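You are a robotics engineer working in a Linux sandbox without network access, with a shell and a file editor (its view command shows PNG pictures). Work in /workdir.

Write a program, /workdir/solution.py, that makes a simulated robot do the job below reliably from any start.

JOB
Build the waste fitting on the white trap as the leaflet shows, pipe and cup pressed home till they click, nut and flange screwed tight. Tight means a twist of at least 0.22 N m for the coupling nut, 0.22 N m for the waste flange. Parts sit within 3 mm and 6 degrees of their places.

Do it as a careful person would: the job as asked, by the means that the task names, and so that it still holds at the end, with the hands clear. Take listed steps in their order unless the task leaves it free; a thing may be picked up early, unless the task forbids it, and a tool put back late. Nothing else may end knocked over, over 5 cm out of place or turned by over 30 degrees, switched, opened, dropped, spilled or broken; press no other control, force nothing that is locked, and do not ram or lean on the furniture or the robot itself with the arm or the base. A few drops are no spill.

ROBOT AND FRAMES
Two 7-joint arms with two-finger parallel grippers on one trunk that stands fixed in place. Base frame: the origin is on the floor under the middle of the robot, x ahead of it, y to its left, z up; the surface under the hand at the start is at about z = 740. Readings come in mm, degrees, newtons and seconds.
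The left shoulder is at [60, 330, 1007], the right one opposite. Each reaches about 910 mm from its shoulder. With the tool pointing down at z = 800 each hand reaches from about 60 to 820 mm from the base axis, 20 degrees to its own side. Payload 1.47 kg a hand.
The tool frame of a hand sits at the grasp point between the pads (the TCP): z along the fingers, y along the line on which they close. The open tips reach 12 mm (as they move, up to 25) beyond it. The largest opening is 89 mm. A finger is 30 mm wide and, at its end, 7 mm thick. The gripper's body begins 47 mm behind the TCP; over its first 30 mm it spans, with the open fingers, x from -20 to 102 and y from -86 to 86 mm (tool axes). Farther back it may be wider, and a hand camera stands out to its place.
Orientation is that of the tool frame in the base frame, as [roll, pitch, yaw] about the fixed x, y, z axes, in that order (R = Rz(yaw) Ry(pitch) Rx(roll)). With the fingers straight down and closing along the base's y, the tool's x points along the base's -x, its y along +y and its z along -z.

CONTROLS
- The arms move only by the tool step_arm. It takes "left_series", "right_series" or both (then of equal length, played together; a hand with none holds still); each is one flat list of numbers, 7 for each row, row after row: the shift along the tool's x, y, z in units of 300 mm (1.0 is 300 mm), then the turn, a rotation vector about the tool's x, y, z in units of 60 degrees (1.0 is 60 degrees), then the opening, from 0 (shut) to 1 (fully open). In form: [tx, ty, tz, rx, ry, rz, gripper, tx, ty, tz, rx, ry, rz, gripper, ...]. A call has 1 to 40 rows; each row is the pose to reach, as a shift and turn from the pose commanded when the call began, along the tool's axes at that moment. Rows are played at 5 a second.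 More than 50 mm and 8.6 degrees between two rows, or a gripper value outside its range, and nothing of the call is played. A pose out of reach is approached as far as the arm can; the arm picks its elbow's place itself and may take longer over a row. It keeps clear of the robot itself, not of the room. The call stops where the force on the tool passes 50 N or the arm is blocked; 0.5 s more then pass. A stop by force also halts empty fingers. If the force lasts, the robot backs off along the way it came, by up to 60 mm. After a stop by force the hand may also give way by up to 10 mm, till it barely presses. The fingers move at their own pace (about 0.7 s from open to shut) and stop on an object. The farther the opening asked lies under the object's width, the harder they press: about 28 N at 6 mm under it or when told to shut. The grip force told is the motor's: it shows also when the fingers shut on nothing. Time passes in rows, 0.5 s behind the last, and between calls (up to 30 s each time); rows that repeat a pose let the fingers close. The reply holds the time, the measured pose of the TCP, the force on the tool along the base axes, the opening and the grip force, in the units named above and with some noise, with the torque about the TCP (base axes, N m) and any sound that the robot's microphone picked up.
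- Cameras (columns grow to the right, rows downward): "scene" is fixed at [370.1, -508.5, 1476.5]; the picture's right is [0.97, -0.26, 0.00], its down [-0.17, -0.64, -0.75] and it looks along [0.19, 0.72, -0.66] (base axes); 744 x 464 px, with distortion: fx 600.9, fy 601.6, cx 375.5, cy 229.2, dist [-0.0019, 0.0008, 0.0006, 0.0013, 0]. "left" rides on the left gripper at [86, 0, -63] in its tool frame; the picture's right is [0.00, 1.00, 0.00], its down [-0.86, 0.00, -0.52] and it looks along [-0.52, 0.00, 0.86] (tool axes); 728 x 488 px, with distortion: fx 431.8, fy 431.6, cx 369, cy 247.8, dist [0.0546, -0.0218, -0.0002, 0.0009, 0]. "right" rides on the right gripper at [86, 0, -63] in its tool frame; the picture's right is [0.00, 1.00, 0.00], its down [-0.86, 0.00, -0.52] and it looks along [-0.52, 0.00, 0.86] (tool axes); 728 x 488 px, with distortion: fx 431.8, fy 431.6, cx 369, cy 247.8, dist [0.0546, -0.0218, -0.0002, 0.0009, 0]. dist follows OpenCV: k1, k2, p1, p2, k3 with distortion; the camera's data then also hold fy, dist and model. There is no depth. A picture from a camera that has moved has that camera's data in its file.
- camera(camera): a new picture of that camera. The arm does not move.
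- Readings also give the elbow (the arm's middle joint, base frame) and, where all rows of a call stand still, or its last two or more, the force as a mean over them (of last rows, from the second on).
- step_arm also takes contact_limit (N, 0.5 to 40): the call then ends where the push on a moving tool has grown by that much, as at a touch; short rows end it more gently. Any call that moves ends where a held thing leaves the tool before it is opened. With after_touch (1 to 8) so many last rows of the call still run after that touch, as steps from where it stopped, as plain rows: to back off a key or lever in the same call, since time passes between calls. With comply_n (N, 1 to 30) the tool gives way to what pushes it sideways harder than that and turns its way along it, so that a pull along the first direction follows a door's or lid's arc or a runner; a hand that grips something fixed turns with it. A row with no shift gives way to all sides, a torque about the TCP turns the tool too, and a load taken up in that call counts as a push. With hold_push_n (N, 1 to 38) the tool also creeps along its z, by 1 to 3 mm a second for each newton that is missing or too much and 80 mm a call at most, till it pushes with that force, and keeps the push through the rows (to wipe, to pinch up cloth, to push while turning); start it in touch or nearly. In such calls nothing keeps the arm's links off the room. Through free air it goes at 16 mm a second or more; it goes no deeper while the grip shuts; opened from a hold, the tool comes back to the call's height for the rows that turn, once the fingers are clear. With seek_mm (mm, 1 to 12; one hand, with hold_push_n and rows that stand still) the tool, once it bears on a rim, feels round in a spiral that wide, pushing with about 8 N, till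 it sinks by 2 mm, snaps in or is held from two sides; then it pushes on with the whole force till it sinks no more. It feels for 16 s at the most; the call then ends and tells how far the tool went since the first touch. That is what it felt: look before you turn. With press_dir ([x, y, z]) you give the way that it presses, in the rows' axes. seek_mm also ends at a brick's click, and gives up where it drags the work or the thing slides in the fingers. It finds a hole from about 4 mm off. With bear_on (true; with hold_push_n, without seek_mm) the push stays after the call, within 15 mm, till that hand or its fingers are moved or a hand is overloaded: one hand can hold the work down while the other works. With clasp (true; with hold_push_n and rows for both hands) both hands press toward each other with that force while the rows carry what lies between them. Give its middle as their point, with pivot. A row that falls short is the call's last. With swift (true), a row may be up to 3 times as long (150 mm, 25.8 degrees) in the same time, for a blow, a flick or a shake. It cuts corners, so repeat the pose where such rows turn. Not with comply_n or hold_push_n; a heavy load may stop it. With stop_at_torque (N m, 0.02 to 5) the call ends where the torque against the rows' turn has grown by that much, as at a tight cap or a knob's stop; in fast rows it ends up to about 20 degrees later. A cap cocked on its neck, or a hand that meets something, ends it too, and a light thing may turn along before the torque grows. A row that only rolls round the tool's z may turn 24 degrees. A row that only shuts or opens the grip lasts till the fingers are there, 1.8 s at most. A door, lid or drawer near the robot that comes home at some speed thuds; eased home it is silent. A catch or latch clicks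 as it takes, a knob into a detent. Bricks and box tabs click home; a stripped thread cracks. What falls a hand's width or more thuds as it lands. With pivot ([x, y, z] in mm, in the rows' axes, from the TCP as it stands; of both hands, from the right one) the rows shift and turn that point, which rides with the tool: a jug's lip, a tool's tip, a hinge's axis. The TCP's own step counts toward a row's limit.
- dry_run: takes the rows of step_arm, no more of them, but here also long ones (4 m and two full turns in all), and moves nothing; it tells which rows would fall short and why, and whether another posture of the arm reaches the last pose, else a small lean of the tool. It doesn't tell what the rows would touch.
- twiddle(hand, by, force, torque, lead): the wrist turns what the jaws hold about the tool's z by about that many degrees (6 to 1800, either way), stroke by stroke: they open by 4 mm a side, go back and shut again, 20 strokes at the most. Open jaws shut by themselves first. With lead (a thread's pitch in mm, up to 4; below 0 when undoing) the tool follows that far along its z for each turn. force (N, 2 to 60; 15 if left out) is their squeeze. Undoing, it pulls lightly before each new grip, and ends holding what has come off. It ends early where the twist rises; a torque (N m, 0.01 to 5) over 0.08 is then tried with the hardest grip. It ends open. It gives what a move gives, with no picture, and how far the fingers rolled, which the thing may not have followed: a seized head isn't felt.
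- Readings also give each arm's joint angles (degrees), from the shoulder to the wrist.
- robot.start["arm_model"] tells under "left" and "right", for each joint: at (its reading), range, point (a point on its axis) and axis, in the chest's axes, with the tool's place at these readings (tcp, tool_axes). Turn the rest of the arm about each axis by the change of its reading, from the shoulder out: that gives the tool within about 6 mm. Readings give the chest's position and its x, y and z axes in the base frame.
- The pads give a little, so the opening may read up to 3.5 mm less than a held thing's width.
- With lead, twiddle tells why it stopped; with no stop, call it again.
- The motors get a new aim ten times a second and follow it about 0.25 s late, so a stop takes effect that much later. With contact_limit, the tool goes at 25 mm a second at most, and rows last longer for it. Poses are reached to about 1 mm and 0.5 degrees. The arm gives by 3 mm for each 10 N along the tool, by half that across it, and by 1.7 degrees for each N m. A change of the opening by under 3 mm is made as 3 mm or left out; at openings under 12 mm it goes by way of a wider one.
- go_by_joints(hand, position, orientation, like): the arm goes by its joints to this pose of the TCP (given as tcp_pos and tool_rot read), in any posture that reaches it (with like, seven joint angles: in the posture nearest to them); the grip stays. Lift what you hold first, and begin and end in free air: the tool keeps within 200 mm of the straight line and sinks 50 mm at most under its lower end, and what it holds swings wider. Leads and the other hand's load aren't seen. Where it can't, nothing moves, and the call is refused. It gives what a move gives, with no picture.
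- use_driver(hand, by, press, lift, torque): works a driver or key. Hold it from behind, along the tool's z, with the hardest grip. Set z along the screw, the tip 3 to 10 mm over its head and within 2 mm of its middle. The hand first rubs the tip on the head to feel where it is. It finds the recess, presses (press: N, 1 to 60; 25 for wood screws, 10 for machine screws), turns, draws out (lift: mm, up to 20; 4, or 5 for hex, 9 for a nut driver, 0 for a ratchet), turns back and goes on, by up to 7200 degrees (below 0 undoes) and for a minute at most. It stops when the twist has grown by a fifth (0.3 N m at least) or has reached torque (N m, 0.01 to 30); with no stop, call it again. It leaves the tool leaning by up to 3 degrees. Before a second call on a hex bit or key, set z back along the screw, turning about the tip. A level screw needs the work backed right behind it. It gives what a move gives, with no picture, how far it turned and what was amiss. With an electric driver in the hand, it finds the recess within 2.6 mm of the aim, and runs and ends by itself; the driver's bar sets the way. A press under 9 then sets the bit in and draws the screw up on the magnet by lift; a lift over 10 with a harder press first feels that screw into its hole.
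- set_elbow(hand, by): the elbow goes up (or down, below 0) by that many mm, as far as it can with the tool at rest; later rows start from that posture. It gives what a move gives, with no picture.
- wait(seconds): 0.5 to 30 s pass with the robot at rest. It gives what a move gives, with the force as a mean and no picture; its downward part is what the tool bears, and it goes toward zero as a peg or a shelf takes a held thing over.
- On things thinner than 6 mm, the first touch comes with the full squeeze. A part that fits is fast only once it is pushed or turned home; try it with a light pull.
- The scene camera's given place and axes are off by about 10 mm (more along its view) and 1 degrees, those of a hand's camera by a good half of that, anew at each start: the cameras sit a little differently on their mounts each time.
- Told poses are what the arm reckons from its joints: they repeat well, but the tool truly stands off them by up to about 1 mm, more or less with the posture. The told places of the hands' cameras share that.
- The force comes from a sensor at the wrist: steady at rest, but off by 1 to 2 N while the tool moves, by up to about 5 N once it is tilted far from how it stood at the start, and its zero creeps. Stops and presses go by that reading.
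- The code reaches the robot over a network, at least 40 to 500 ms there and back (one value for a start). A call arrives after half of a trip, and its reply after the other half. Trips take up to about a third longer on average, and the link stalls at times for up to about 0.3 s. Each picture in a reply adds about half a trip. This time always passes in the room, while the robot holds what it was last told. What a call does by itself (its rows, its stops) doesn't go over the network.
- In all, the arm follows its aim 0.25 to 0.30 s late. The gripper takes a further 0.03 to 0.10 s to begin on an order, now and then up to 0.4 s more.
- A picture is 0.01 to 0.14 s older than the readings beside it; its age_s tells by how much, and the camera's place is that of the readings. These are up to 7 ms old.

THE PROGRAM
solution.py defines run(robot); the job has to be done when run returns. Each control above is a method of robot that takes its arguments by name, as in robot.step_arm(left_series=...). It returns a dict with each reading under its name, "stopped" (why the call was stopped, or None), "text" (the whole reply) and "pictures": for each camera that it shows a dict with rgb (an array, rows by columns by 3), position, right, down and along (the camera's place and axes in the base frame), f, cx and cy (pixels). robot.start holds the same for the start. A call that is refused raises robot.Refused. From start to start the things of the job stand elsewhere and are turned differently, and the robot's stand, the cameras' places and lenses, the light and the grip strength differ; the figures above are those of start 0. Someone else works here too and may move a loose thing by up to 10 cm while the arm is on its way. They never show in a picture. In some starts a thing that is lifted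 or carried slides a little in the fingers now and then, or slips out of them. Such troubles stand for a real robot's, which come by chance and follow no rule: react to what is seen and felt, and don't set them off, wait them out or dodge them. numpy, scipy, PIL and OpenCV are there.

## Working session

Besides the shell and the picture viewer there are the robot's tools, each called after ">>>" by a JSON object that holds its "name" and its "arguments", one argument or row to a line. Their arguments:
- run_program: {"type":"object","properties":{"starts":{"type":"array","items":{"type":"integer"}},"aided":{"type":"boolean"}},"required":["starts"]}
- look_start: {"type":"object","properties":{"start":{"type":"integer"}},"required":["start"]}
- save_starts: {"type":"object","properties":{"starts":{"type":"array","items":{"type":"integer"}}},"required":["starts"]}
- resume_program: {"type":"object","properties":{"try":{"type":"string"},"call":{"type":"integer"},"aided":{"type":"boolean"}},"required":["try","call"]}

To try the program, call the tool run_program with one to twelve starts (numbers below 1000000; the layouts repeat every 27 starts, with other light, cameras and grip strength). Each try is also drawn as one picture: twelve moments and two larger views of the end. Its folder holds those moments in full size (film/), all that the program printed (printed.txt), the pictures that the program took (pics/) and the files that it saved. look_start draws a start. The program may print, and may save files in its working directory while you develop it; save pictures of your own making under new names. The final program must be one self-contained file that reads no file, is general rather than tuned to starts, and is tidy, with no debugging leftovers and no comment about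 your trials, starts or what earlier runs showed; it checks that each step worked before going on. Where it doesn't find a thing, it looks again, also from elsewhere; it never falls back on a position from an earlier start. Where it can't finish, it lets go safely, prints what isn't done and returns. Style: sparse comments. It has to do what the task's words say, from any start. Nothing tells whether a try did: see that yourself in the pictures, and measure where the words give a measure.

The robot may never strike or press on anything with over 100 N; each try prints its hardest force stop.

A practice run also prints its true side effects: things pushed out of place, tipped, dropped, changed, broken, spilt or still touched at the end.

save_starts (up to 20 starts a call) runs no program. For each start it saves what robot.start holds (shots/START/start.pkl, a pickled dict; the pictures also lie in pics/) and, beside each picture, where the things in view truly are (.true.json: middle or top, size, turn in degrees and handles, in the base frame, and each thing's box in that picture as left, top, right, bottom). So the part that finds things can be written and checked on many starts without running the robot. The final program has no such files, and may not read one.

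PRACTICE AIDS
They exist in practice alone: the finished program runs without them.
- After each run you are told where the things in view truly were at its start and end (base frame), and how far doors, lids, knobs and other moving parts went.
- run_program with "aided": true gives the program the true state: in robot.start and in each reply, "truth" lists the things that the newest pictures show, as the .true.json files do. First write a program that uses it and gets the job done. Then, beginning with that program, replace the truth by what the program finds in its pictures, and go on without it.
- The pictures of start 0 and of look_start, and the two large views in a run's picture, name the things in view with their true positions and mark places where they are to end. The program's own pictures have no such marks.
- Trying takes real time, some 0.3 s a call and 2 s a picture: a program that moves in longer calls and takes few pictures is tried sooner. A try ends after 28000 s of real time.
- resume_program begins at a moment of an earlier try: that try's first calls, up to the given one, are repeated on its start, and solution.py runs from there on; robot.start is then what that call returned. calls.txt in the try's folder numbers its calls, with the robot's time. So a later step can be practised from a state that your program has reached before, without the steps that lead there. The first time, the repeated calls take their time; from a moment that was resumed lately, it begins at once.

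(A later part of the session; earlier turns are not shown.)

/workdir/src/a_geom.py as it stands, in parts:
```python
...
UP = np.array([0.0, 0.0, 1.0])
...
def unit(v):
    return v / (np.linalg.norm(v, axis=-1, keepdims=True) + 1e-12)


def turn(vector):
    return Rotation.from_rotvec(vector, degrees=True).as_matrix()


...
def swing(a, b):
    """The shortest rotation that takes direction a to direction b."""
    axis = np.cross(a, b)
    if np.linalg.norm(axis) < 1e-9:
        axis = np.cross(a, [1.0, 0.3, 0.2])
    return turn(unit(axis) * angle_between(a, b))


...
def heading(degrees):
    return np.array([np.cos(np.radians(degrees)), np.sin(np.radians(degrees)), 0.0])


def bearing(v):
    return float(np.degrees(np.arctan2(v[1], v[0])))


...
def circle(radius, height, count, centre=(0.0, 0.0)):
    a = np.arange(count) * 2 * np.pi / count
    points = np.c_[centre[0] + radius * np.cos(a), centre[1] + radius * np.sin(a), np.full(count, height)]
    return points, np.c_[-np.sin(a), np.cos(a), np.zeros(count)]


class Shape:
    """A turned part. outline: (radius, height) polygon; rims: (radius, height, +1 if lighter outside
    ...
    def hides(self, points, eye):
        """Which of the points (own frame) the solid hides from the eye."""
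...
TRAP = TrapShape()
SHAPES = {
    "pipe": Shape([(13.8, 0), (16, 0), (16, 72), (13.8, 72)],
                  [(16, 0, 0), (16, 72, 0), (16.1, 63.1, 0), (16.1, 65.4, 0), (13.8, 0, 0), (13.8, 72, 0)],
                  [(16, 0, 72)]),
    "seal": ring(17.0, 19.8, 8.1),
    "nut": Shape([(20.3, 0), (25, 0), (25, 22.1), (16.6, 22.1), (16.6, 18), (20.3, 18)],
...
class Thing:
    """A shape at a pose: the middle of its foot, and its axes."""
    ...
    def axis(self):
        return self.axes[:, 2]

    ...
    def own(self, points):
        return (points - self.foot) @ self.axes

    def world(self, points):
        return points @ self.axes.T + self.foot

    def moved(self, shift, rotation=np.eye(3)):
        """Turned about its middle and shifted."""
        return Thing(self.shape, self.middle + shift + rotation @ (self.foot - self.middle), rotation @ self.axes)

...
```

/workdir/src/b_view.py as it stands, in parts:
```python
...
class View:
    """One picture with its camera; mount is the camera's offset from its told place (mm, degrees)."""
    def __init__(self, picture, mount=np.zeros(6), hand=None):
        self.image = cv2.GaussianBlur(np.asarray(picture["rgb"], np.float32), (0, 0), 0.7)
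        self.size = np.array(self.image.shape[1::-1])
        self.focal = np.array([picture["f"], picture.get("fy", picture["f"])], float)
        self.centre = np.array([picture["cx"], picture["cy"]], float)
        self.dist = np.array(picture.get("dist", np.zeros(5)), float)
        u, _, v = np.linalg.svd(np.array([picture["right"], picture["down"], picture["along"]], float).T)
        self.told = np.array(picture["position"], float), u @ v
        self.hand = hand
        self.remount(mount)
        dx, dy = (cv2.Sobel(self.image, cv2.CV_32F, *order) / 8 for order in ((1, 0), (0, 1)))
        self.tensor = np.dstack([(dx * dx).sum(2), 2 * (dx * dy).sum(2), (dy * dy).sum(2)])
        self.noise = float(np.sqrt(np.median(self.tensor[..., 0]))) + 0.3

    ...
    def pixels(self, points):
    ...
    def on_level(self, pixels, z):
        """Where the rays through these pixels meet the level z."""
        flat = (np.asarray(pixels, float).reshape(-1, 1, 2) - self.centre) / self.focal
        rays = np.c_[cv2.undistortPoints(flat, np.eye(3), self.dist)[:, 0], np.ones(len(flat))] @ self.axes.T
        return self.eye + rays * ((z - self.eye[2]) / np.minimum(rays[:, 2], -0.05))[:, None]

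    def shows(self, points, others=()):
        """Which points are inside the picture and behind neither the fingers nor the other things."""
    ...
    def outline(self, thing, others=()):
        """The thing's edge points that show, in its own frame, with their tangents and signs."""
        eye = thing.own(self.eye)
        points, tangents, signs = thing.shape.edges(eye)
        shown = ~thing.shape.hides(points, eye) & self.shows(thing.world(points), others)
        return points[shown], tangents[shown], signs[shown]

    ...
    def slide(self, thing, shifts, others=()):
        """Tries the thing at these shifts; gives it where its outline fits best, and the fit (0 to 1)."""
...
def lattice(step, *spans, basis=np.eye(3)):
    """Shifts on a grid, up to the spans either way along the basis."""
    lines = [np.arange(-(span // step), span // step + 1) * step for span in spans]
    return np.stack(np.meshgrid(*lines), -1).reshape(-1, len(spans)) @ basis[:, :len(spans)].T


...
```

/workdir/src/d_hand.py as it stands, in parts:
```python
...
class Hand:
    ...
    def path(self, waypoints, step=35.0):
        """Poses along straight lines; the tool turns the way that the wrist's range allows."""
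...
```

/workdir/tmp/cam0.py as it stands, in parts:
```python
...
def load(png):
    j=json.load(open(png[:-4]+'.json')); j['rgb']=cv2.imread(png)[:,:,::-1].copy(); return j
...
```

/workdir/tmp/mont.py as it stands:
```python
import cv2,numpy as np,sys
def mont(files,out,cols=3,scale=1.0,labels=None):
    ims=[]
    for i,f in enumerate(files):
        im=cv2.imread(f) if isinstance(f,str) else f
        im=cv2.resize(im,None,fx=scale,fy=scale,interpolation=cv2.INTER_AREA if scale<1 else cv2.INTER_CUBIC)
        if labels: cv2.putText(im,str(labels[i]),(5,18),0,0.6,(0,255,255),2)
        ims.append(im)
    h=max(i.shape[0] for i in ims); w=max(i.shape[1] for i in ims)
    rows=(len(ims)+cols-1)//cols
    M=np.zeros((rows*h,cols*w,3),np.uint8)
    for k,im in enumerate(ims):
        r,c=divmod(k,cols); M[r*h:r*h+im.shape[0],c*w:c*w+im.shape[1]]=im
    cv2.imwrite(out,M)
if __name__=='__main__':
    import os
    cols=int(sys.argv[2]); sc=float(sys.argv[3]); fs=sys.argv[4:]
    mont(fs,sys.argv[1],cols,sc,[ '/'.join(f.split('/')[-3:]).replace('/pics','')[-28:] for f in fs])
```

View /workdir/tmp/m1.png

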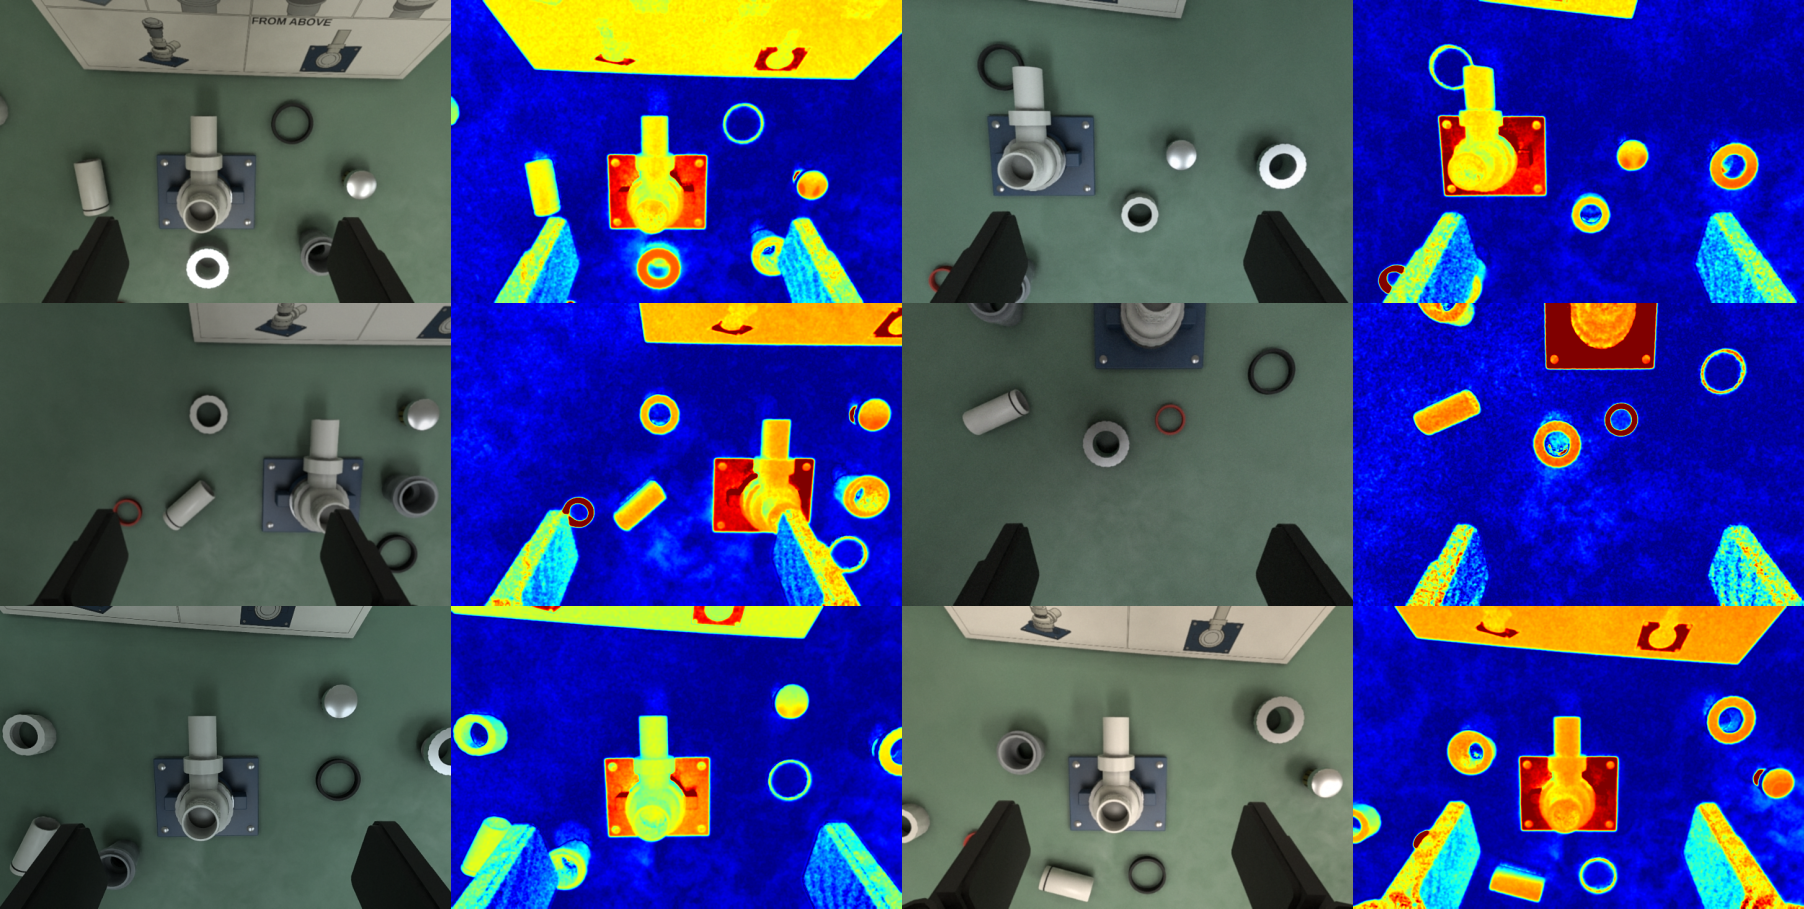

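```bash
cd /workdir; python3 - <<'E'
import sys,glob; sys.path.insert(0,'tmp')
exec(open('src/a_geom.py').read()+open('src/b_view.py').read())
from cam0 import load
np.set_printoptions(precision=2,suppress=True,linewidth=170)
m=np.array([3.07,3.68,4.7,-.05,-.05,.11])
vs=[View(load(glob.glob('runs/007_start8/pics/%03d_*.png'%n)[0]),m) for n in (32,35,46,49,54,30)]
# outlet: two cylinders along x
best=[]
for z in np.arange(785,812,1.):
  for r in (15,16,17):
    for L in np.arange(100,125,2.):
        sh=Shape([(0,0),(r,0),(r,40),(0,40)],[(r,40,0)],[(r,0,40)]); th=Thing(sh,[600+L-40,50.3,z],swing(UP,heading(.3)))
        best.append((np.mean([v.slide(th,np.zeros((1,3)))[1] for v in vs]),z,r,L))
print(sorted(best)[-3:]); z=sorted(best)[-1][1]
best=[]
for r in (20,21,22,23,24):
    for a in np.arange(40,60,2.):
      for b in np.arange(14,24,2.):
        sh=Shape([(0,0),(r,0),(r,b),(0,b)],[(r,b,0),(r,0,0)],[(r,0,b)]); th=Thing(sh,[600+a,50.3,z],swing(UP,heading(.3)))
        best.append((np.mean([v.slide(th,np.zeros((1,3)))[1] for v in vs]),r,a,b))
print(sorted(best)[-3:])
E
cat > src/c_bench.py <<'E'

# ---------------------------------------------------------------- the bench

OUTLET = Shape([(0, 20), (17, 20), (17, 45), (23, 45), (23, 66), (17, 66), (17, 117), (0, 117)], [(17, 117, 0)])
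SIDE_TILT = {"pipe": 90, "seal": 90, "nut": 90, "cup": 78, "gasket": 90, "flange": 63, "plug": 76}
LEAFLET_SLOPE = 1.55


def resting(name, spot, tilt=0.0, toward=0.0):
    """The part with its middle over the spot, resting on that level, its axis tilted toward a bearing."""
    shape = SHAPES[name]
    axes = turn(heading(toward + 90) * tilt)
    lowest = (shape.outline @ [-np.sin(np.radians(tilt)), np.cos(np.radians(tilt))]).min()
    return Thing(shape, spot - lowest * UP - axes[:, 2] * [1, 1, 0] * shape.height / 2, axes)


class Palette:
    """Sorts a view's pixels into table, blue plate, red and things."""

    def __init__(self, view):
        smooth = np.log(cv2.GaussianBlur(view.image, (0, 0), 0.9) + 4)
        tint = smooth[..., [0, 2]] - smooth[..., 1:2]
        green = tint[::4, ::4][tint[::4, ::4].sum(2) < -0.2]
        table = np.median(green, 0) if len(green) > 100 else np.array([-0.22, -0.15])
        away = np.linalg.norm(tint - table, axis=2) / np.linalg.norm(table)
        light = np.exp(smooth[..., 1])
        bare = (away < 0.3).astype(np.float32)
        total, weight = (cv2.blur(layer, (121, 121)) for layer in (bare * light, bare))
        self.light = light / ((total + 1e-3 * np.median(light)) / (weight + 1e-3))
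        self.red = tint[..., 0] - table[0] > 0.65
        self.blue = (tint[..., 1] - tint[..., 0]) - (table[1] - table[0]) > 0.25
        self.blue &= tint[..., 1] - table[1] > 0.3
        self.things = ((away > 0.58) | (self.light < 0.42)) & ~self.blue

    @staticmethod
    def read(layer, view, points):
        at = np.clip(view.pixels(points) + 0.5, 0, view.size - 1).astype(int)
        return layer[at[..., 1], at[..., 0]]


def palette(view):
    if view.palette is None:
        view.palette = Palette(view)
    return view.palette


def patches(view, layer, z, others=(), cell=2.5):
    """The connected patches of a pixel layer, each as its points on the level z, largest first."""
    corners = view.on_level([[0, 0], [view.size[0], 0], [0, view.size[1]], view.size], z)[:, :2]
    low, high = np.maximum(corners.min(0), [200, -750]), np.minimum(corners.max(0), [1000, 750])
    if (high - low).min() < 4 * cell:
        return []
    x, y = np.meshgrid(np.arange(low[0], high[0], cell), np.arange(low[1], high[1], cell))
    points = np.dstack([x, y, np.full_like(x, z)])
    marked = Palette.read(layer, view, points)
    marked[marked] = view.shows(points[marked])
    for other in others:
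        behind = np.zeros_like(marked)
        behind[marked] = other.shape.hides(other.own(points[marked]), other.own(view.eye))
        marked &= cv2.dilate(behind.astype(np.uint8), np.ones((5, 5), np.uint8)) == 0
    count, labels = cv2.connectedComponents(cv2.dilate(marked.astype(np.uint8), np.ones((2, 2), np.uint8)))
    sizes = np.bincount(labels[marked], minlength=count) * cell ** 2
    return [points[marked & (labels == k)] for k in np.argsort(-sizes) if k and sizes[k] > 130]


def band_shows(view, pipe):
    """Whether the pipe's black band is at the end where this pose has it."""
    def shade(height):
        points = circle(16.2, height, 36)[0]
        points = pipe.world(points[(points * unit(pipe.own(view.eye) - points) * [1, 1, 0]).sum(1) > 4])
        points = points[view.shows(points)]
        return np.median(view.colours(view.pixels(points))[:, 1]) if len(points) > 2 else np.nan

    here, there = (min(shade(h + d) for d in (-1, 0, 1)) / shade(beside) for h, beside in ((64.2, 58), (7.8, 14)))
    return here < 0.75 if np.isnan(there) else there > 0.88 if np.isnan(here) else here < there - 0.1


def likeness(view, name, thing, others=()):
    """How well the colours in and around the thing's silhouette suit this part (0 to 1)."""
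    colours = palette(view)
    span = int(np.hypot(thing.shape.radius, thing.shape.height / 2)) + 12
    gaze = unit(thing.middle - view.eye)
    side = 2 * (span // 2) + 1
    points = thing.middle + 45 * gaze + lattice(2, span, span, basis=swing(UP, gaze)) * (
        1 + 45 / np.linalg.norm(thing.middle - view.eye))
    covered = thing.shape.hides(thing.own(points), thing.own(view.eye)).reshape(side, side).astype(np.uint8)
    near, far = (cv2.dilate(covered, np.ones((k, k), np.uint8)).ravel() > 0 for k in (3, 7))
    shown = view.shows(points - 45 * unit(points - view.eye), others)
    inside, around = (covered.ravel() > 0) & shown, far & ~near & shown
    if inside.sum() < 0.45 * covered.sum() or around.sum() < 10:
        return 0.0
    filled = Palette.read(colours.things, view, points[inside]).mean()
    spilled = Palette.read(colours.things, view, points[around]).mean()
    red = Palette.read(colours.red, view, points[inside]).mean()
    light = np.percentile(Palette.read(colours.light, view, points[inside]), [40, 85])
    if name == "seal":
        suits = red > 0.35
    elif name == "gasket":
        suits = red < 0.2 and light[0] < 0.62
    else:
        suits = red < 0.2 and light[1] > (0.95 if name in ("pipe", "nut") else 0.55)
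    if name == "pipe" and abs(thing.axis[2]) < 0.8 and not band_shows(view, thing):
        suits = False
    return suits * min(1.0, filled / 0.7) * (1 - 0.8 * spilled)


class Bench:
    """What is known of the table, the trap, the leaflet and the parts."""

    def __init__(self):
        self.table = 740.0
        self.trap = None
        self.leaflet = None
        self.loose = {}
        self.built = {}

    def fixed(self):
        outlet = Thing(OUTLET, self.trap.at(56), swing(UP, self.trap.axes[:, 0]))
        return [self.trap, outlet, *self.built.values()]

    def find_trap(self, views):
        best = 0.35
        for view in views:
            for patch in patches(view, palette(view).blue, self.table + 5)[:2]:
                (x, y), (wide, long), tilt = cv2.minAreaRect(patch[:, :2].astype(np.float32))
                if min(wide, long) < 85 or max(wide, long) > 175:
                    continue
                tries = [Thing(TRAP, [x, y, self.table], turn(UP * (tilt + d))) for d in (0, 90)]
                trap = max((view.slide(t, lattice(1.5, 24, 24)) for t in tries), key=lambda found: found[1])[0]
                trap, support = view.fit(trap, [10, 10, 5, 0.01, 0.01, 5], reaches=(5, 4, 3, 2))
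                ends = trap.world(np.array([[[s * d, 0, 70] for d in (80, 90, 100)] for s in (1, -1)]))
                if support > best and view.shows(ends.reshape(-1, 3)).all():
                    ahead, behind = Palette.read(palette(view).things, view, ends).mean(1)
                    best = support
                    self.trap = trap.moved([0, 0, self.table - trap.foot[2]], turn(UP * 180 * (behind > ahead)))
        return self.trap is not None

    def find_leaflet(self, views):
        """Finds the line along which the leaflet's stand meets the table."""
        front = []
        for view in views:
            for patch in patches(view, palette(view).things, self.table, self.fixed()):
                if len(patch) > 900 and patch[:, 0].mean() > self.trap.foot[0] + 130:
                    patch = patch[np.argsort(patch[:, 0])]
                    front.append(patch[np.unique(patch[:, 1], return_index=True)[1]])
        if not front:
            return False
        front = np.vstack(front)
        lines = [(np.abs((front - point) @ heading(a)) < 5, a) for a in range(-30, 31) for point in front[::15]]
        on_line, toward = max(lines, key=lambda line: line[0].sum())
        axes = turn(UP * toward)
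        ahead, aside, _ = (front[on_line] @ axes).T
        self.leaflet = axes, np.median(ahead) - 2, np.percentile(aside, [1, 99]) + [-8, 8]
        return True

    def from_leaflet(self, points):
        axes, front, (right, left) = self.leaflet
        ahead, aside, z = (points @ axes).T
        over = (z - self.table - LEAFLET_SLOPE * (ahead - front)) / np.hypot(1, LEAFLET_SLOPE)
        return np.maximum(over, np.maximum(right - aside, aside - left))

    def sight(self, view, name, guess, span, others=()):
        """Fits a part that rests near the guess; gives it with a score."""
        scale = np.linalg.norm(guess.middle - view.eye) / view.focal[0]
        thing, rough = view.slide(guess, lattice(max(1.0, 2 * scale, span / 12), span, span), others)
        if rough < 0.18:
            return thing, 0.0
        lying = abs(guess.axis[2]) < 0.8
        thing, support = view.fit(thing, [5, 5, 1, 0.7, 0.7, 10 if lying else 0.01], others=others,
                                  reaches=(5, 4, 3, 2, 2) if lying or scale < 0.5 else (3, 2, 2))
        return thing, support * likeness(view, name, thing, others) if support > 0.25 else 0.0

    def seeds(self, view):
        found = []
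        for patch in patches(view, palette(view).things, self.table + 15, self.fixed()):
            if self.leaflet:
                patch = patch[self.from_leaflet(patch - 15 * UP) > 6]
            while 20 < len(patch) < 1500:
                middle = (patch.min(0) + patch.max(0)) / 2
                if np.ptp(patch, axis=0).max() > 95:
                    middle = patch[np.linalg.norm(patch - patch[0], axis=1) < 55].mean(0)
                found.append(np.r_[middle[:2], self.table])
                rest = patch[np.linalg.norm(patch - middle, axis=1) > 44]
                patch = rest if len(rest) < len(patch) else rest[:0]
        return found

    def sightings(self, view, names, upset):
        """Every (score, name, thing) that the view offers; with upset, also in unusual poses."""
        found, others = [], self.fixed()
        for seed in self.seeds(view):
            for name in names:
                poses = [(0, 0), (180, 0)] if upset else [(0, 0)] * (name != "pipe")
                if upset or name == "pipe":
                    poses += [(SIDE_TILT[name], toward) for toward in range(0, 360, 15)]
                rough = [view.slide(resting(name, seed, *pose), lattice(2, 12, 12) if pose[0] % 180
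                                    else lattice(1.5, 18, 18), others) for pose in poses]
                rough.sort(key=lambda entry: -entry[1])
                for guess, fit in rough[:4]:
                    thing, score = self.sight(view, name, guess, 3, others) if fit > 0.15 else (guess, 0)
                    if score > 0.25:
                        found.append((score, name, thing))
        return found

E
python3 - <<'E'
s=open('/workdir/src/b_view.py').read()
s=s.replace("        self.hand = hand\n","        self.hand, self.palette = hand, None\n")
open('/workdir/src/b_view.py','w').write(s)
E
cat > tmp/dev.py <<'E'
import sys,glob,time,json,pickle; sys.path.insert(0,'/workdir/tmp')
exec(''.join(open(f).read() for f in sorted(glob.glob('/workdir/src/[a-z]_*.py'))))
from cam0 import load
from mont import mont
np.set_printoptions(precision=2,suppress=True,linewidth=170)
CAM=np.array([[0,1,0],[-.8559,0,-.5172],[-.5172,0,.8559]]).T
def V(f,m=np.zeros(6),w=88.8):
    p=load(f); v=View(p,m)
    if 'scene' not in f:
        R=v.told[1]@CAM.T; v.hand=(v.told[0]-R@[86,0,-63.5],R,w)
    return v
def TR(s):
    T={}
    for f in glob.glob(f'/workdir/shots/{s%27}/pics/*.true.json'):
        for t in json.load(open(f))['things']:
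            if ' ' in t['name']: T[t['name'].split()[1]]=t
    return T
def draw(v,things,others=(),sc=1):
    im=cv2.resize(np.clip(v.image[...,::-1]*1.2,0,255).astype('u1'),None,fx=sc,fy=sc)
    for t in things:
        for p in (v.pixels(t.world(v.outline(t,others)[0]))+.5)*sc-.5: cv2.circle(im,(int(round(p[0])),int(round(p[1]))),0 if sc==1 else 1,(0,255,255),-1)
    return im
E
cat > tmp/t4.py <<'E'
from dev import *
for s in map(int,sys.argv[1:]):
    t0=time.time(); vs=[V(f) for f in sorted(glob.glob(f'runs/009_start{s}/pics/*.png'))[3:]]
    b=Bench(); b.find_trap(vs); b.find_leaflet(vs); T=TR(s)
    print(s,b.trap.foot,round(bearing(b.trap.axes[:,0]),1),'leaf',bearing(b.leaflet[0][:,0]),b.leaflet[1:],round(time.time()-t0,1))
    S=[x for v in vs for x in b.sightings(v,list(SHAPES),False)]
    line=''
    for n in SHAPES:
        ok=[x[0] for x in S if x[1]==n and np.linalg.norm(x[2].middle[:2]-T[n]['centre'][:2])<16]
        bad=[(x[0],min(T,key=lambda k:np.linalg.norm(x[2].middle[:2]-T[k]['centre'][:2]))) for x in S if x[1]==n and np.linalg.norm(x[2].middle[:2]-T[n]['centre'][:2])>=16]
        line+=' %s %.2f(%d)'%(n,max(ok or [0]),len(ok))+(' BAD %.2f@%s'%max(bad) if bad else '')+' |'
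    print('   ',line,sorted({round(bearing(x[2].axis)/10)*10 for x in S if x[1]=='pipe'}),round(time.time()-t0,1))
E
(python3 tmp/t4.py 27 28 29 30 31 32 > tmp/o1.txt 2>&1 &  python3 tmp/t4.py 33 34 35 36 37 38 > tmp/o2.txt 2>&1; wait); cat tmp/o1.txt tmp/o2.txt
```

```text
[(np.float64(0.7272217659827497), np.float64(786.0), 16, np.float64(110.0)), (np.float64(0.7531248796445132), np.float64(786.0), 15, np.float64(110.0)), (np.float64(0.8956218053900967), np.float64(785.0), 16, np.float64(110.0))]
[(np.float64(0.4385355258036059), 23, np.float64(46.0), np.float64(18.0)), (np.float64(0.5129212598135193), 22, np.float64(46.0), np.float64(16.0)), (np.float64(0.5967386630534915), 23, np.float64(46.0), np.float64(16.0))]
Traceback (most recent call last):
  File "/workdir/tmp/t4.py", line 4, in <module>
    b=Bench(); b.find_trap(vs); b.find_leaflet(vs); T=TR(s)
                                ~~~~~~~~~~~~~~^^^^
  File "<string>", line 496, in find_leaflet
  File "<string>", line 472, in fixed
AttributeError: 'NoneType' object has no attribute 'at'
Traceback (most recent call last):
  File "/workdir/tmp/t4.py", line 4, in <module>
    b=Bench(); b.find_trap(vs); b.find_leaflet(vs); T=TR(s)
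                                ~~~~~~~~~~~~~~^^^^
  File "<string>", line 496, in find_leaflet
  File "<string>", line 472, in fixed
AttributeError: 'NoneType' object has no attribute 'at'
```

```bash
cd /workdir && ls && wc -l src/*.py tmp/*.py
```

```text
__pycache__
pics
runs
shots
solution.py
src
start0
tmp
  185 src/a_geom.py
  169 src/b_view.py
  203 src/c_bench.py
  128 src/d_hand.py
   26 tmp/cam0.py
   22 tmp/dev.py
   30 tmp/geo.py
   52 tmp/geo_parts.py
   30 tmp/geo_pipe.py
   48 tmp/geo_trap.py
   59 tmp/lib0.py
   18 tmp/mont.py
   12 tmp/t1.py
    8 tmp/t2.py
   12 tmp/t3.py
   12 tmp/t4.py
   34 tmp/x1.py
    7 tmp/x2.py
   15 tmp/x_common.py
 1070 total
```

```bash
cd /workdir && cat src/a_geom.py src/b_view.py
```

```text
"""Builds the waste fitting on the trap: pipe, seal, nut, cup, gasket, flange, plug."""
import cv2
import numpy as np
from scipy.spatial.transform import Rotation

UP = np.array([0.0, 0.0, 1.0])
FINGERS_DOWN = np.diag([1.0, -1.0, -1.0])
FULL_OPENING = 88.8


class Trouble(Exception):
    """A step did not work."""


# ---------------------------------------------------------------- geometry

def unit(v):
    return v / (np.linalg.norm(v, axis=-1, keepdims=True) + 1e-12)


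def turn(vector):
    return Rotation.from_rotvec(vector, degrees=True).as_matrix()


def turn_of(matrix):
    return Rotation.from_matrix(matrix).as_rotvec(degrees=True)


def angle_between(a, b):
    return float(np.degrees(np.arccos(np.clip(a @ b, -1, 1))))


def swing(a, b):
    """The shortest rotation that takes direction a to direction b."""
    axis = np.cross(a, b)
    if np.linalg.norm(axis) < 1e-9:
        axis = np.cross(a, [1.0, 0.3, 0.2])
    return turn(unit(axis) * angle_between(a, b))


def wrap(degrees):
    return (degrees + 180.0) % 360.0 - 180.0


def heading(degrees):
    return np.array([np.cos(np.radians(degrees)), np.sin(np.radians(degrees)), 0.0])


def bearing(v):
    return float(np.degrees(np.arctan2(v[1], v[0])))


def attitude(yaw, lean=0.0, roll=0.0):
    """Tool axes: the camera lies toward yaw, and lean swings the fingers that way."""
    return Rotation.from_euler("ZYX", [yaw, -lean, roll], degrees=True).as_matrix() @ FINGERS_DOWN


def attitude_of(axes):
    return Rotation.from_matrix(axes @ FINGERS_DOWN).as_euler("ZYX", degrees=True) * [1, -1, 1]


def tip_reach(opening):
    """How far the finger tips stand beyond the TCP at this opening."""
    return np.sqrt(55.0 ** 2 - (opening / 2 - 8.9) ** 2) - 30.0


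def circle(radius, height, count, centre=(0.0, 0.0)):
    a = np.arange(count) * 2 * np.pi / count
    points = np.c_[centre[0] + radius * np.cos(a), centre[1] + radius * np.sin(a), np.full(count, height)]
    return points, np.c_[-np.sin(a), np.cos(a), np.zeros(count)]


class Shape:
    """A turned part. outline: (radius, height) polygon; rims: (radius, height, +1 if lighter outside
    or -1 if darker, else 0); walls: (radius, from, to) whose sides show as straight edges."""

    def __init__(self, outline, rims, walls=()):
        self.outline = np.array(outline, float)
        self.radius, self.height = self.outline.max(0)
        self.walls = walls
        rings = [circle(r, h, int(2.4 * r)) for r, h, _ in rims]
        self.points = np.vstack([p for p, _ in rings])
        self.tangents = np.vstack([t for _, t in rings])
        self.signs = np.concatenate([np.full(len(p), rim[2]) for (p, _), rim in zip(rings, rims)])
        grid = np.zeros((int(4 * self.height) + 18, int(4 * self.radius) + 10), np.uint8)
        cv2.fillPoly(grid, [np.round((self.outline + [0, 2]) * 4).astype(np.int32)], 1)
        self.filled = cv2.erode(grid, np.ones((3, 3), np.uint8), borderType=cv2.BORDER_REPLICATE) > 0

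    def edges(self, eye):
        points, tangents, signs = [self.points], [self.tangents], [self.signs]
        for radius, low, high in self.walls:
            spread = np.arccos(min(1.0, radius / (np.hypot(eye[0], eye[1]) + 1e-9)))
            heights = np.arange(low + 1.0, high - 0.9, 2.0)
            for a in np.arctan2(eye[1], eye[0]) + np.array([spread, -spread]) if spread > 0.4 else ():
                points.append(np.array([radius * np.cos(a), radius * np.sin(a), 0]) + heights[:, None] * UP)
                tangents.append(np.tile(UP, (len(heights), 1)))
                signs.append(np.zeros(len(heights)))
        return np.vstack(points), np.vstack(tangents), np.concatenate(signs)

    def hides(self, points, eye):
        """Which of the points (own frame) the solid hides from the eye."""
        rays = unit(eye - points)
        ball = np.hypot(self.radius, self.height / 2)
        nearest = ((UP * self.height / 2 - points) * rays).sum(1)
        steps = np.maximum(nearest - ball, 0.9)[:, None] + np.arange(0, 2 * ball, 0.9)
        x, y, z = (points[:, k, None] + rays[:, k, None] * steps for k in range(3))
        rows = np.clip(4 * z + 8.5, 0, self.filled.shape[0] - 1).astype(int)
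        columns = np.minimum(4 * np.sqrt(x * x + y * y) + 0.5, self.filled.shape[1] - 1).astype(int)
        return self.filled[rows, columns].any(1)


class TrapShape(Shape):
    """The trap on its plate; its outlet points along its own x."""
    MOUTH = 92.5

    def __init__(self):
        super().__init__([(0, 5), (36, 5), (36, 54), (31, 54), (30, 65), (19.6, 72), (19.6, self.MOUTH),
                          (17.4, self.MOUTH), (16, 60), (0, 60)], [(17.4, self.MOUTH, 1), (19.6, self.MOUTH, -1)])
        parts = [(self.points, self.tangents, self.signs)]
        along = np.linspace(-0.92, 0.92, 24)[:, None]
        for a in (1, -1):
            parts.append(([55 * a, 0, 5] + along * [0, 70, 0], np.tile([0, 1, 0], (24, 1)), np.zeros(24)))
            parts.append(([0, 70 * a, 5] + along * [55, 0, 0], np.tile([1, 0, 0], (24, 1)), np.zeros(24)))
            parts += [(*circle(4.9, 7.3, 12, (44 * a, 59 * b)), np.full(12, -1)) for b in (1, -1)]
        self.points, self.tangents, self.signs = (np.concatenate(column) for column in zip(*parts))


def ring(inner, outer, height):
    corners = [(inner, 0), (outer, 0), (outer, height), (inner, height)]
    return Shape(corners, [(r, h, 0) for r, h in corners])


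TRAP = TrapShape()
SHAPES = {
    "pipe": Shape([(13.8, 0), (16, 0), (16, 72), (13.8, 72)],
                  [(16, 0, 0), (16, 72, 0), (16.1, 63.1, 0), (16.1, 65.4, 0), (13.8, 0, 0), (13.8, 72, 0)],
                  [(16, 0, 72)]),
    "seal": ring(17.0, 19.8, 8.1),
    "nut": Shape([(20.3, 0), (25, 0), (25, 22.1), (16.6, 22.1), (16.6, 18), (20.3, 18)],
                 [(25, 22.1, 0), (16.6, 22.1, 0), (25, 0, 0), (20.3, 0, 0), (16.6, 18, 0)], [(25, 0, 22)]),
    "cup": Shape([(15.6, 0), (20.4, 0), (20.4, 15.5), (23, 15.5), (23, 36.5), (28, 36.5), (28, 40.1), (23, 40.1),
                  (23, 45.1), (20.2, 45.1), (20.2, 20), (12, 20), (12, 17), (15.6, 17)],
                 [(20.2, 45.1, 0), (23, 45.1, 0), (28, 40.1, 0), (28, 36.5, 0), (20.4, 0, 0), (15.6, 0, 0)],
                 [(20.4, 0, 15), (23, 16, 36)]),
    "gasket": ring(24.2, 28.0, 9.0),
    "flange": Shape([(16, 0), (19.5, 0), (19.5, 20), (29.6, 20), (29.6, 28.1), (17.4, 28.1), (16, 26)],
                    [(29.6, 28.1, 0), (17.4, 28.1, 0), (29.6, 20, 0), (16, 0, 0), (19.5, 0, 0)], [(19.5, 0, 20)]),
    "plug": Shape([(0, 0), (15, 0), (15, 20), (20, 20), (20, 27.8), (12, 30), (0, 31)],
                  [(19.9, 27.8, 0), (20, 20, 0), (15, 0, 0)], [(15, 0, 20)]),
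}


class Thing:
    """A shape at a pose: the middle of its foot, and its axes."""

    def __init__(self, shape, foot, axes=np.eye(3)):
        self.shape, self.foot, self.axes = shape, np.array(foot, float), axes

    @property
    def axis(self):
        return self.axes[:, 2]

    @property
    def middle(self):
        return self.at(self.shape.height / 2)

    def at(self, height):
        return self.foot + height * self.axis

    def own(self, points):
        return (points - self.foot) @ self.axes

    def world(self, points):
        return points @ self.axes.T + self.foot

    def moved(self, shift, rotation=np.eye(3)):
        """Turned about its middle and shifted."""
        return Thing(self.shape, self.middle + shift + rotation @ (self.foot - self.middle), rotation @ self.axes)

    def into(self, place, axes):
        return Thing(self.shape, (self.foot - place) @ axes, axes.T @ self.axes)

    def out_of(self, place, axes):
        return Thing(self.shape, place + axes @ self.foot, axes @ self.axes)


# ---------------------------------------------------------------- pictures

class View:
    """One picture with its camera; mount is the camera's offset from its told place (mm, degrees)."""

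    def __init__(self, picture, mount=np.zeros(6), hand=None):
        self.image = cv2.GaussianBlur(np.asarray(picture["rgb"], np.float32), (0, 0), 0.7)
        self.size = np.array(self.image.shape[1::-1])
        self.focal = np.array([picture["f"], picture.get("fy", picture["f"])], float)
        self.centre = np.array([picture["cx"], picture["cy"]], float)
        self.dist = np.array(picture.get("dist", np.zeros(5)), float)
        u, _, v = np.linalg.svd(np.array([picture["right"], picture["down"], picture["along"]], float).T)
        self.told = np.array(picture["position"], float), u @ v
        self.hand, self.palette = hand, None
        self.remount(mount)
        dx, dy = (cv2.Sobel(self.image, cv2.CV_32F, *order) / 8 for order in ((1, 0), (0, 1)))
        self.tensor = np.dstack([(dx * dx).sum(2), 2 * (dx * dy).sum(2), (dy * dy).sum(2)])
        self.noise = float(np.sqrt(np.median(self.tensor[..., 0]))) + 0.3

    def remount(self, mount):
        place, axes = self.told
        self.eye, self.axes = place + axes @ mount[:3], axes @ turn(mount[3:])
        return self

    def pixels(self, points):
        q = (points - self.eye) @ self.axes
        depth = np.maximum(q[..., 2], 1.0)
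        x, y = np.clip(q[..., 0] / depth, -1.4, 1.4), np.clip(q[..., 1] / depth, -1.4, 1.4)
        k1, k2, p1, p2, k3 = self.dist
        r = x * x + y * y
        gain = 1 + r * (k1 + r * (k2 + r * k3))
        bent = np.stack([x * gain + 2 * p1 * x * y + p2 * (r + 2 * x * x),
                         y * gain + 2 * p2 * x * y + p1 * (r + 2 * y * y)], -1)
        return bent * self.focal + self.centre

    def on_level(self, pixels, z):
        """Where the rays through these pixels meet the level z."""
        flat = (np.asarray(pixels, float).reshape(-1, 1, 2) - self.centre) / self.focal
        rays = np.c_[cv2.undistortPoints(flat, np.eye(3), self.dist)[:, 0], np.ones(len(flat))] @ self.axes.T
        return self.eye + rays * ((z - self.eye[2]) / np.minimum(rays[:, 2], -0.05))[:, None]

    def shows(self, points, others=()):
        """Which points are inside the picture and behind neither the fingers nor the other things."""
        pixels = self.pixels(points)
        shown = ((pixels > 4) & (pixels < self.size - 5)).all(1)
        for other in others:
            shown &= ~other.shape.hides(other.own(points), other.own(self.eye))
        if self.hand is not None:
            place, axes, opening = self.hand
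            start, end = (points - place) @ axes, (self.eye - place) @ axes
            for side in (1, -1):
                box = np.array([[-16.5, side * (opening / 2 + 0.3), -60],
                                [16.5, side * (opening / 2 + 15), tip_reach(opening) + 1.5]])
                cuts = (box[:, None] - start) / (end - start + 1e-9)
                shown &= np.maximum(cuts.min(0).max(1), 0) > cuts.max(0).min(1)
        return shown

    def colours(self, pixels):
        pixels = np.asarray(pixels, np.float32)
        rows = pixels.reshape(len(pixels), -1, 2)
        found = cv2.remap(self.image, rows, None, cv2.INTER_LINEAR, borderMode=cv2.BORDER_REPLICATE)
        return found.reshape(pixels.shape[:-1] + (3,))

    def outline(self, thing, others=()):
        """The thing's edge points that show, in its own frame, with their tangents and signs."""
        eye = thing.own(self.eye)
        points, tangents, signs = thing.shape.edges(eye)
        shown = ~thing.shape.hides(points, eye) & self.shows(thing.world(points), others)
        return points[shown], tangents[shown], signs[shown]

    def normals(self, thing, points, tangents):
        pixels = self.pixels(thing.world(points))
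        along = unit(self.pixels(thing.world(points + 0.1 * tangents)) - pixels)
        return pixels, along[:, ::-1] * [-1, 1]

    def nearest_edges(self, pixels, normals, signs, reach):
        """For each pixel: how far along its normal the likeliest edge lies, and how clear that is (0 to 1)."""
        steps = np.arange(-reach - 1, reach + 1.01, 0.5)
        line = pixels[:, None] + normals[:, None] * steps[:, None]
        aside = (normals[:, ::-1] * [1.3, -1.3])[:, None]
        profile = (self.colours(line) + self.colours(line + aside) + self.colours(line - aside)) / 3
        change = profile[:, 2:] - profile[:, :-2]
        slope = np.linalg.norm(change, axis=2) * (change.sum(2) * signs[:, None] >= 0)
        before, here, after = slope[:, :-2], slope[:, 1:-1], slope[:, 2:]
        merit = np.sqrt(here) * ((here >= before) & (here > after)) * np.exp(-(steps[2:-2] / reach) ** 2)
        best = np.arange(len(pixels)), merit.argmax(1)
        bend = np.minimum(before[best] - 2 * here[best] + after[best], -1e-6)
        offset = steps[2:-2][best[1]] + np.clip(0.25 * (before[best] - after[best]) / bend, -0.5, 0.5)
        return offset, np.clip(here[best] / self.noise / 3 - 0.5, 0, 1) * (merit[best] > 0)

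    def slide(self, thing, shifts, others=()):
        """Tries the thing at these shifts; gives it where its outline fits best, and the fit (0 to 1)."""
        points, tangents, _ = self.outline(thing, others)
        if len(points) < 25:
            return thing, 0.0
        every = max(1, len(points) // 110)
        points, tangents = points[::every], tangents[::every]
        nx, ny = self.normals(thing, points, tangents)[1].T
        at = np.clip(self.pixels(thing.world(points) + shifts[:, None]) + 0.5, 0, self.size - 1).astype(int)
        tensor = self.tensor[at[..., 1], at[..., 0]]
        across = tensor[..., 0] * nx * nx + tensor[..., 1] * nx * ny + tensor[..., 2] * ny * ny
        total = tensor[..., 0] + tensor[..., 2]
        fits = ((2 * across - total) / (total + (4 * self.noise) ** 2)).mean(1)
        return thing.moved(shifts[fits.argmax()]), float(fits.max())

    def fit(self, thing, slack, basis=np.eye(3), others=(), reaches=(4, 3, 2, 2)):
        """Draws the thing onto the picture's edges. slack: how far it may shift (mm) and turn (degrees)
        along and about the basis. Gives it with the share of its outline that was found."""
        slack, total = np.asarray(slack, float), np.zeros(6)
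        support = 0.0
        for reach in reaches:
            points, tangents, signs = self.outline(thing, others)
            if len(points) < 25:
                return thing, 0.0
            pixels, normals = self.normals(thing, points, tangents)
            offset, clear = self.nearest_edges(pixels, normals, signs, reach)
            world = thing.world(points)
            pull = np.stack([((self.pixels(world + 0.1 * e) - pixels) * normals).sum(1) * 10 for e in np.eye(3)], 1)
            rates = np.c_[pull @ basis, np.radians(np.cross(world - thing.middle, pull)) @ basis] * slack
            step = np.zeros(6)
            for _ in range(5):
                weight = 0.3 * clear / (1 + ((offset - rates @ step) / (0.3 * reach)) ** 2)
                step = np.linalg.solve(rates.T * weight @ rates + np.eye(6), rates.T @ (weight * offset) - total)
            total += step
            thing = thing.moved(basis @ (step * slack)[:3], turn(basis @ (step * slack)[3:]))
            support = float(np.mean(clear * np.exp(-((offset - rates @ step) / 1.2) ** 2)))
        return thing, support


def lattice(step, *spans, basis=np.eye(3)):
    """Shifts on a grid, up to the spans either way along the basis."""
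    lines = [np.arange(-(span // step), span // step + 1) * step for span in spans]
    return np.stack(np.meshgrid(*lines), -1).reshape(-1, len(spans)) @ basis[:, :len(spans)].T


def calibrate(views, trap):
    """Finds a hand camera's mount and the trap's pose from several views of the trap."""
    matches = []
    for view in views:
        seen = view.slide(trap, lattice(1.5, 18, 18))[0]
        seen, support = view.fit(seen, [10, 10, 10, 1, 1, 3], reaches=(6, 5, 4, 3, 2, 2))
        if support > 0.35:
            points, tangents, signs = view.outline(seen)
            pixels, normals = view.normals(seen, points, tangents)
            offset, clear = view.nearest_edges(pixels, normals, signs, 2)
            good = clear > 0.4
            matches.append((view, points[good], (pixels + normals * offset[:, None])[good], normals[good]))
    if len(matches) < 3:
        raise Trouble("the trap does not show clearly")

    def placed(x):
        return trap.moved(x[6:9], turn(UP * x[9]))

    def misfit(x):
        return np.concatenate([((view.remount(x[:6]).pixels(placed(x).world(points)) - pixels) * normals).sum(1)
                               for view, points, pixels, normals in matches])

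    x = np.zeros(10)
    prior = np.diag(np.array([6, 6, 6, 0.5, 0.5, 0.5, 50, 50, 1, 20]) ** -2.0)
    for spread in (50, 10, 3, 1, 0.7, 0.7):
        errors = misfit(x)
        rates = np.stack([(misfit(x + 0.01 * e) - errors) * 100 for e in np.eye(10)], 1)
        weighted = rates.T * (0.1 / (1 + (errors / spread) ** 2))
        x -= np.linalg.solve(weighted @ rates + prior, weighted @ errors + prior @ x)
    if np.median(np.abs(misfit(x))) > 0.9:
        raise Trouble("the views of the trap disagree")
    return x[:6], placed(x)
```

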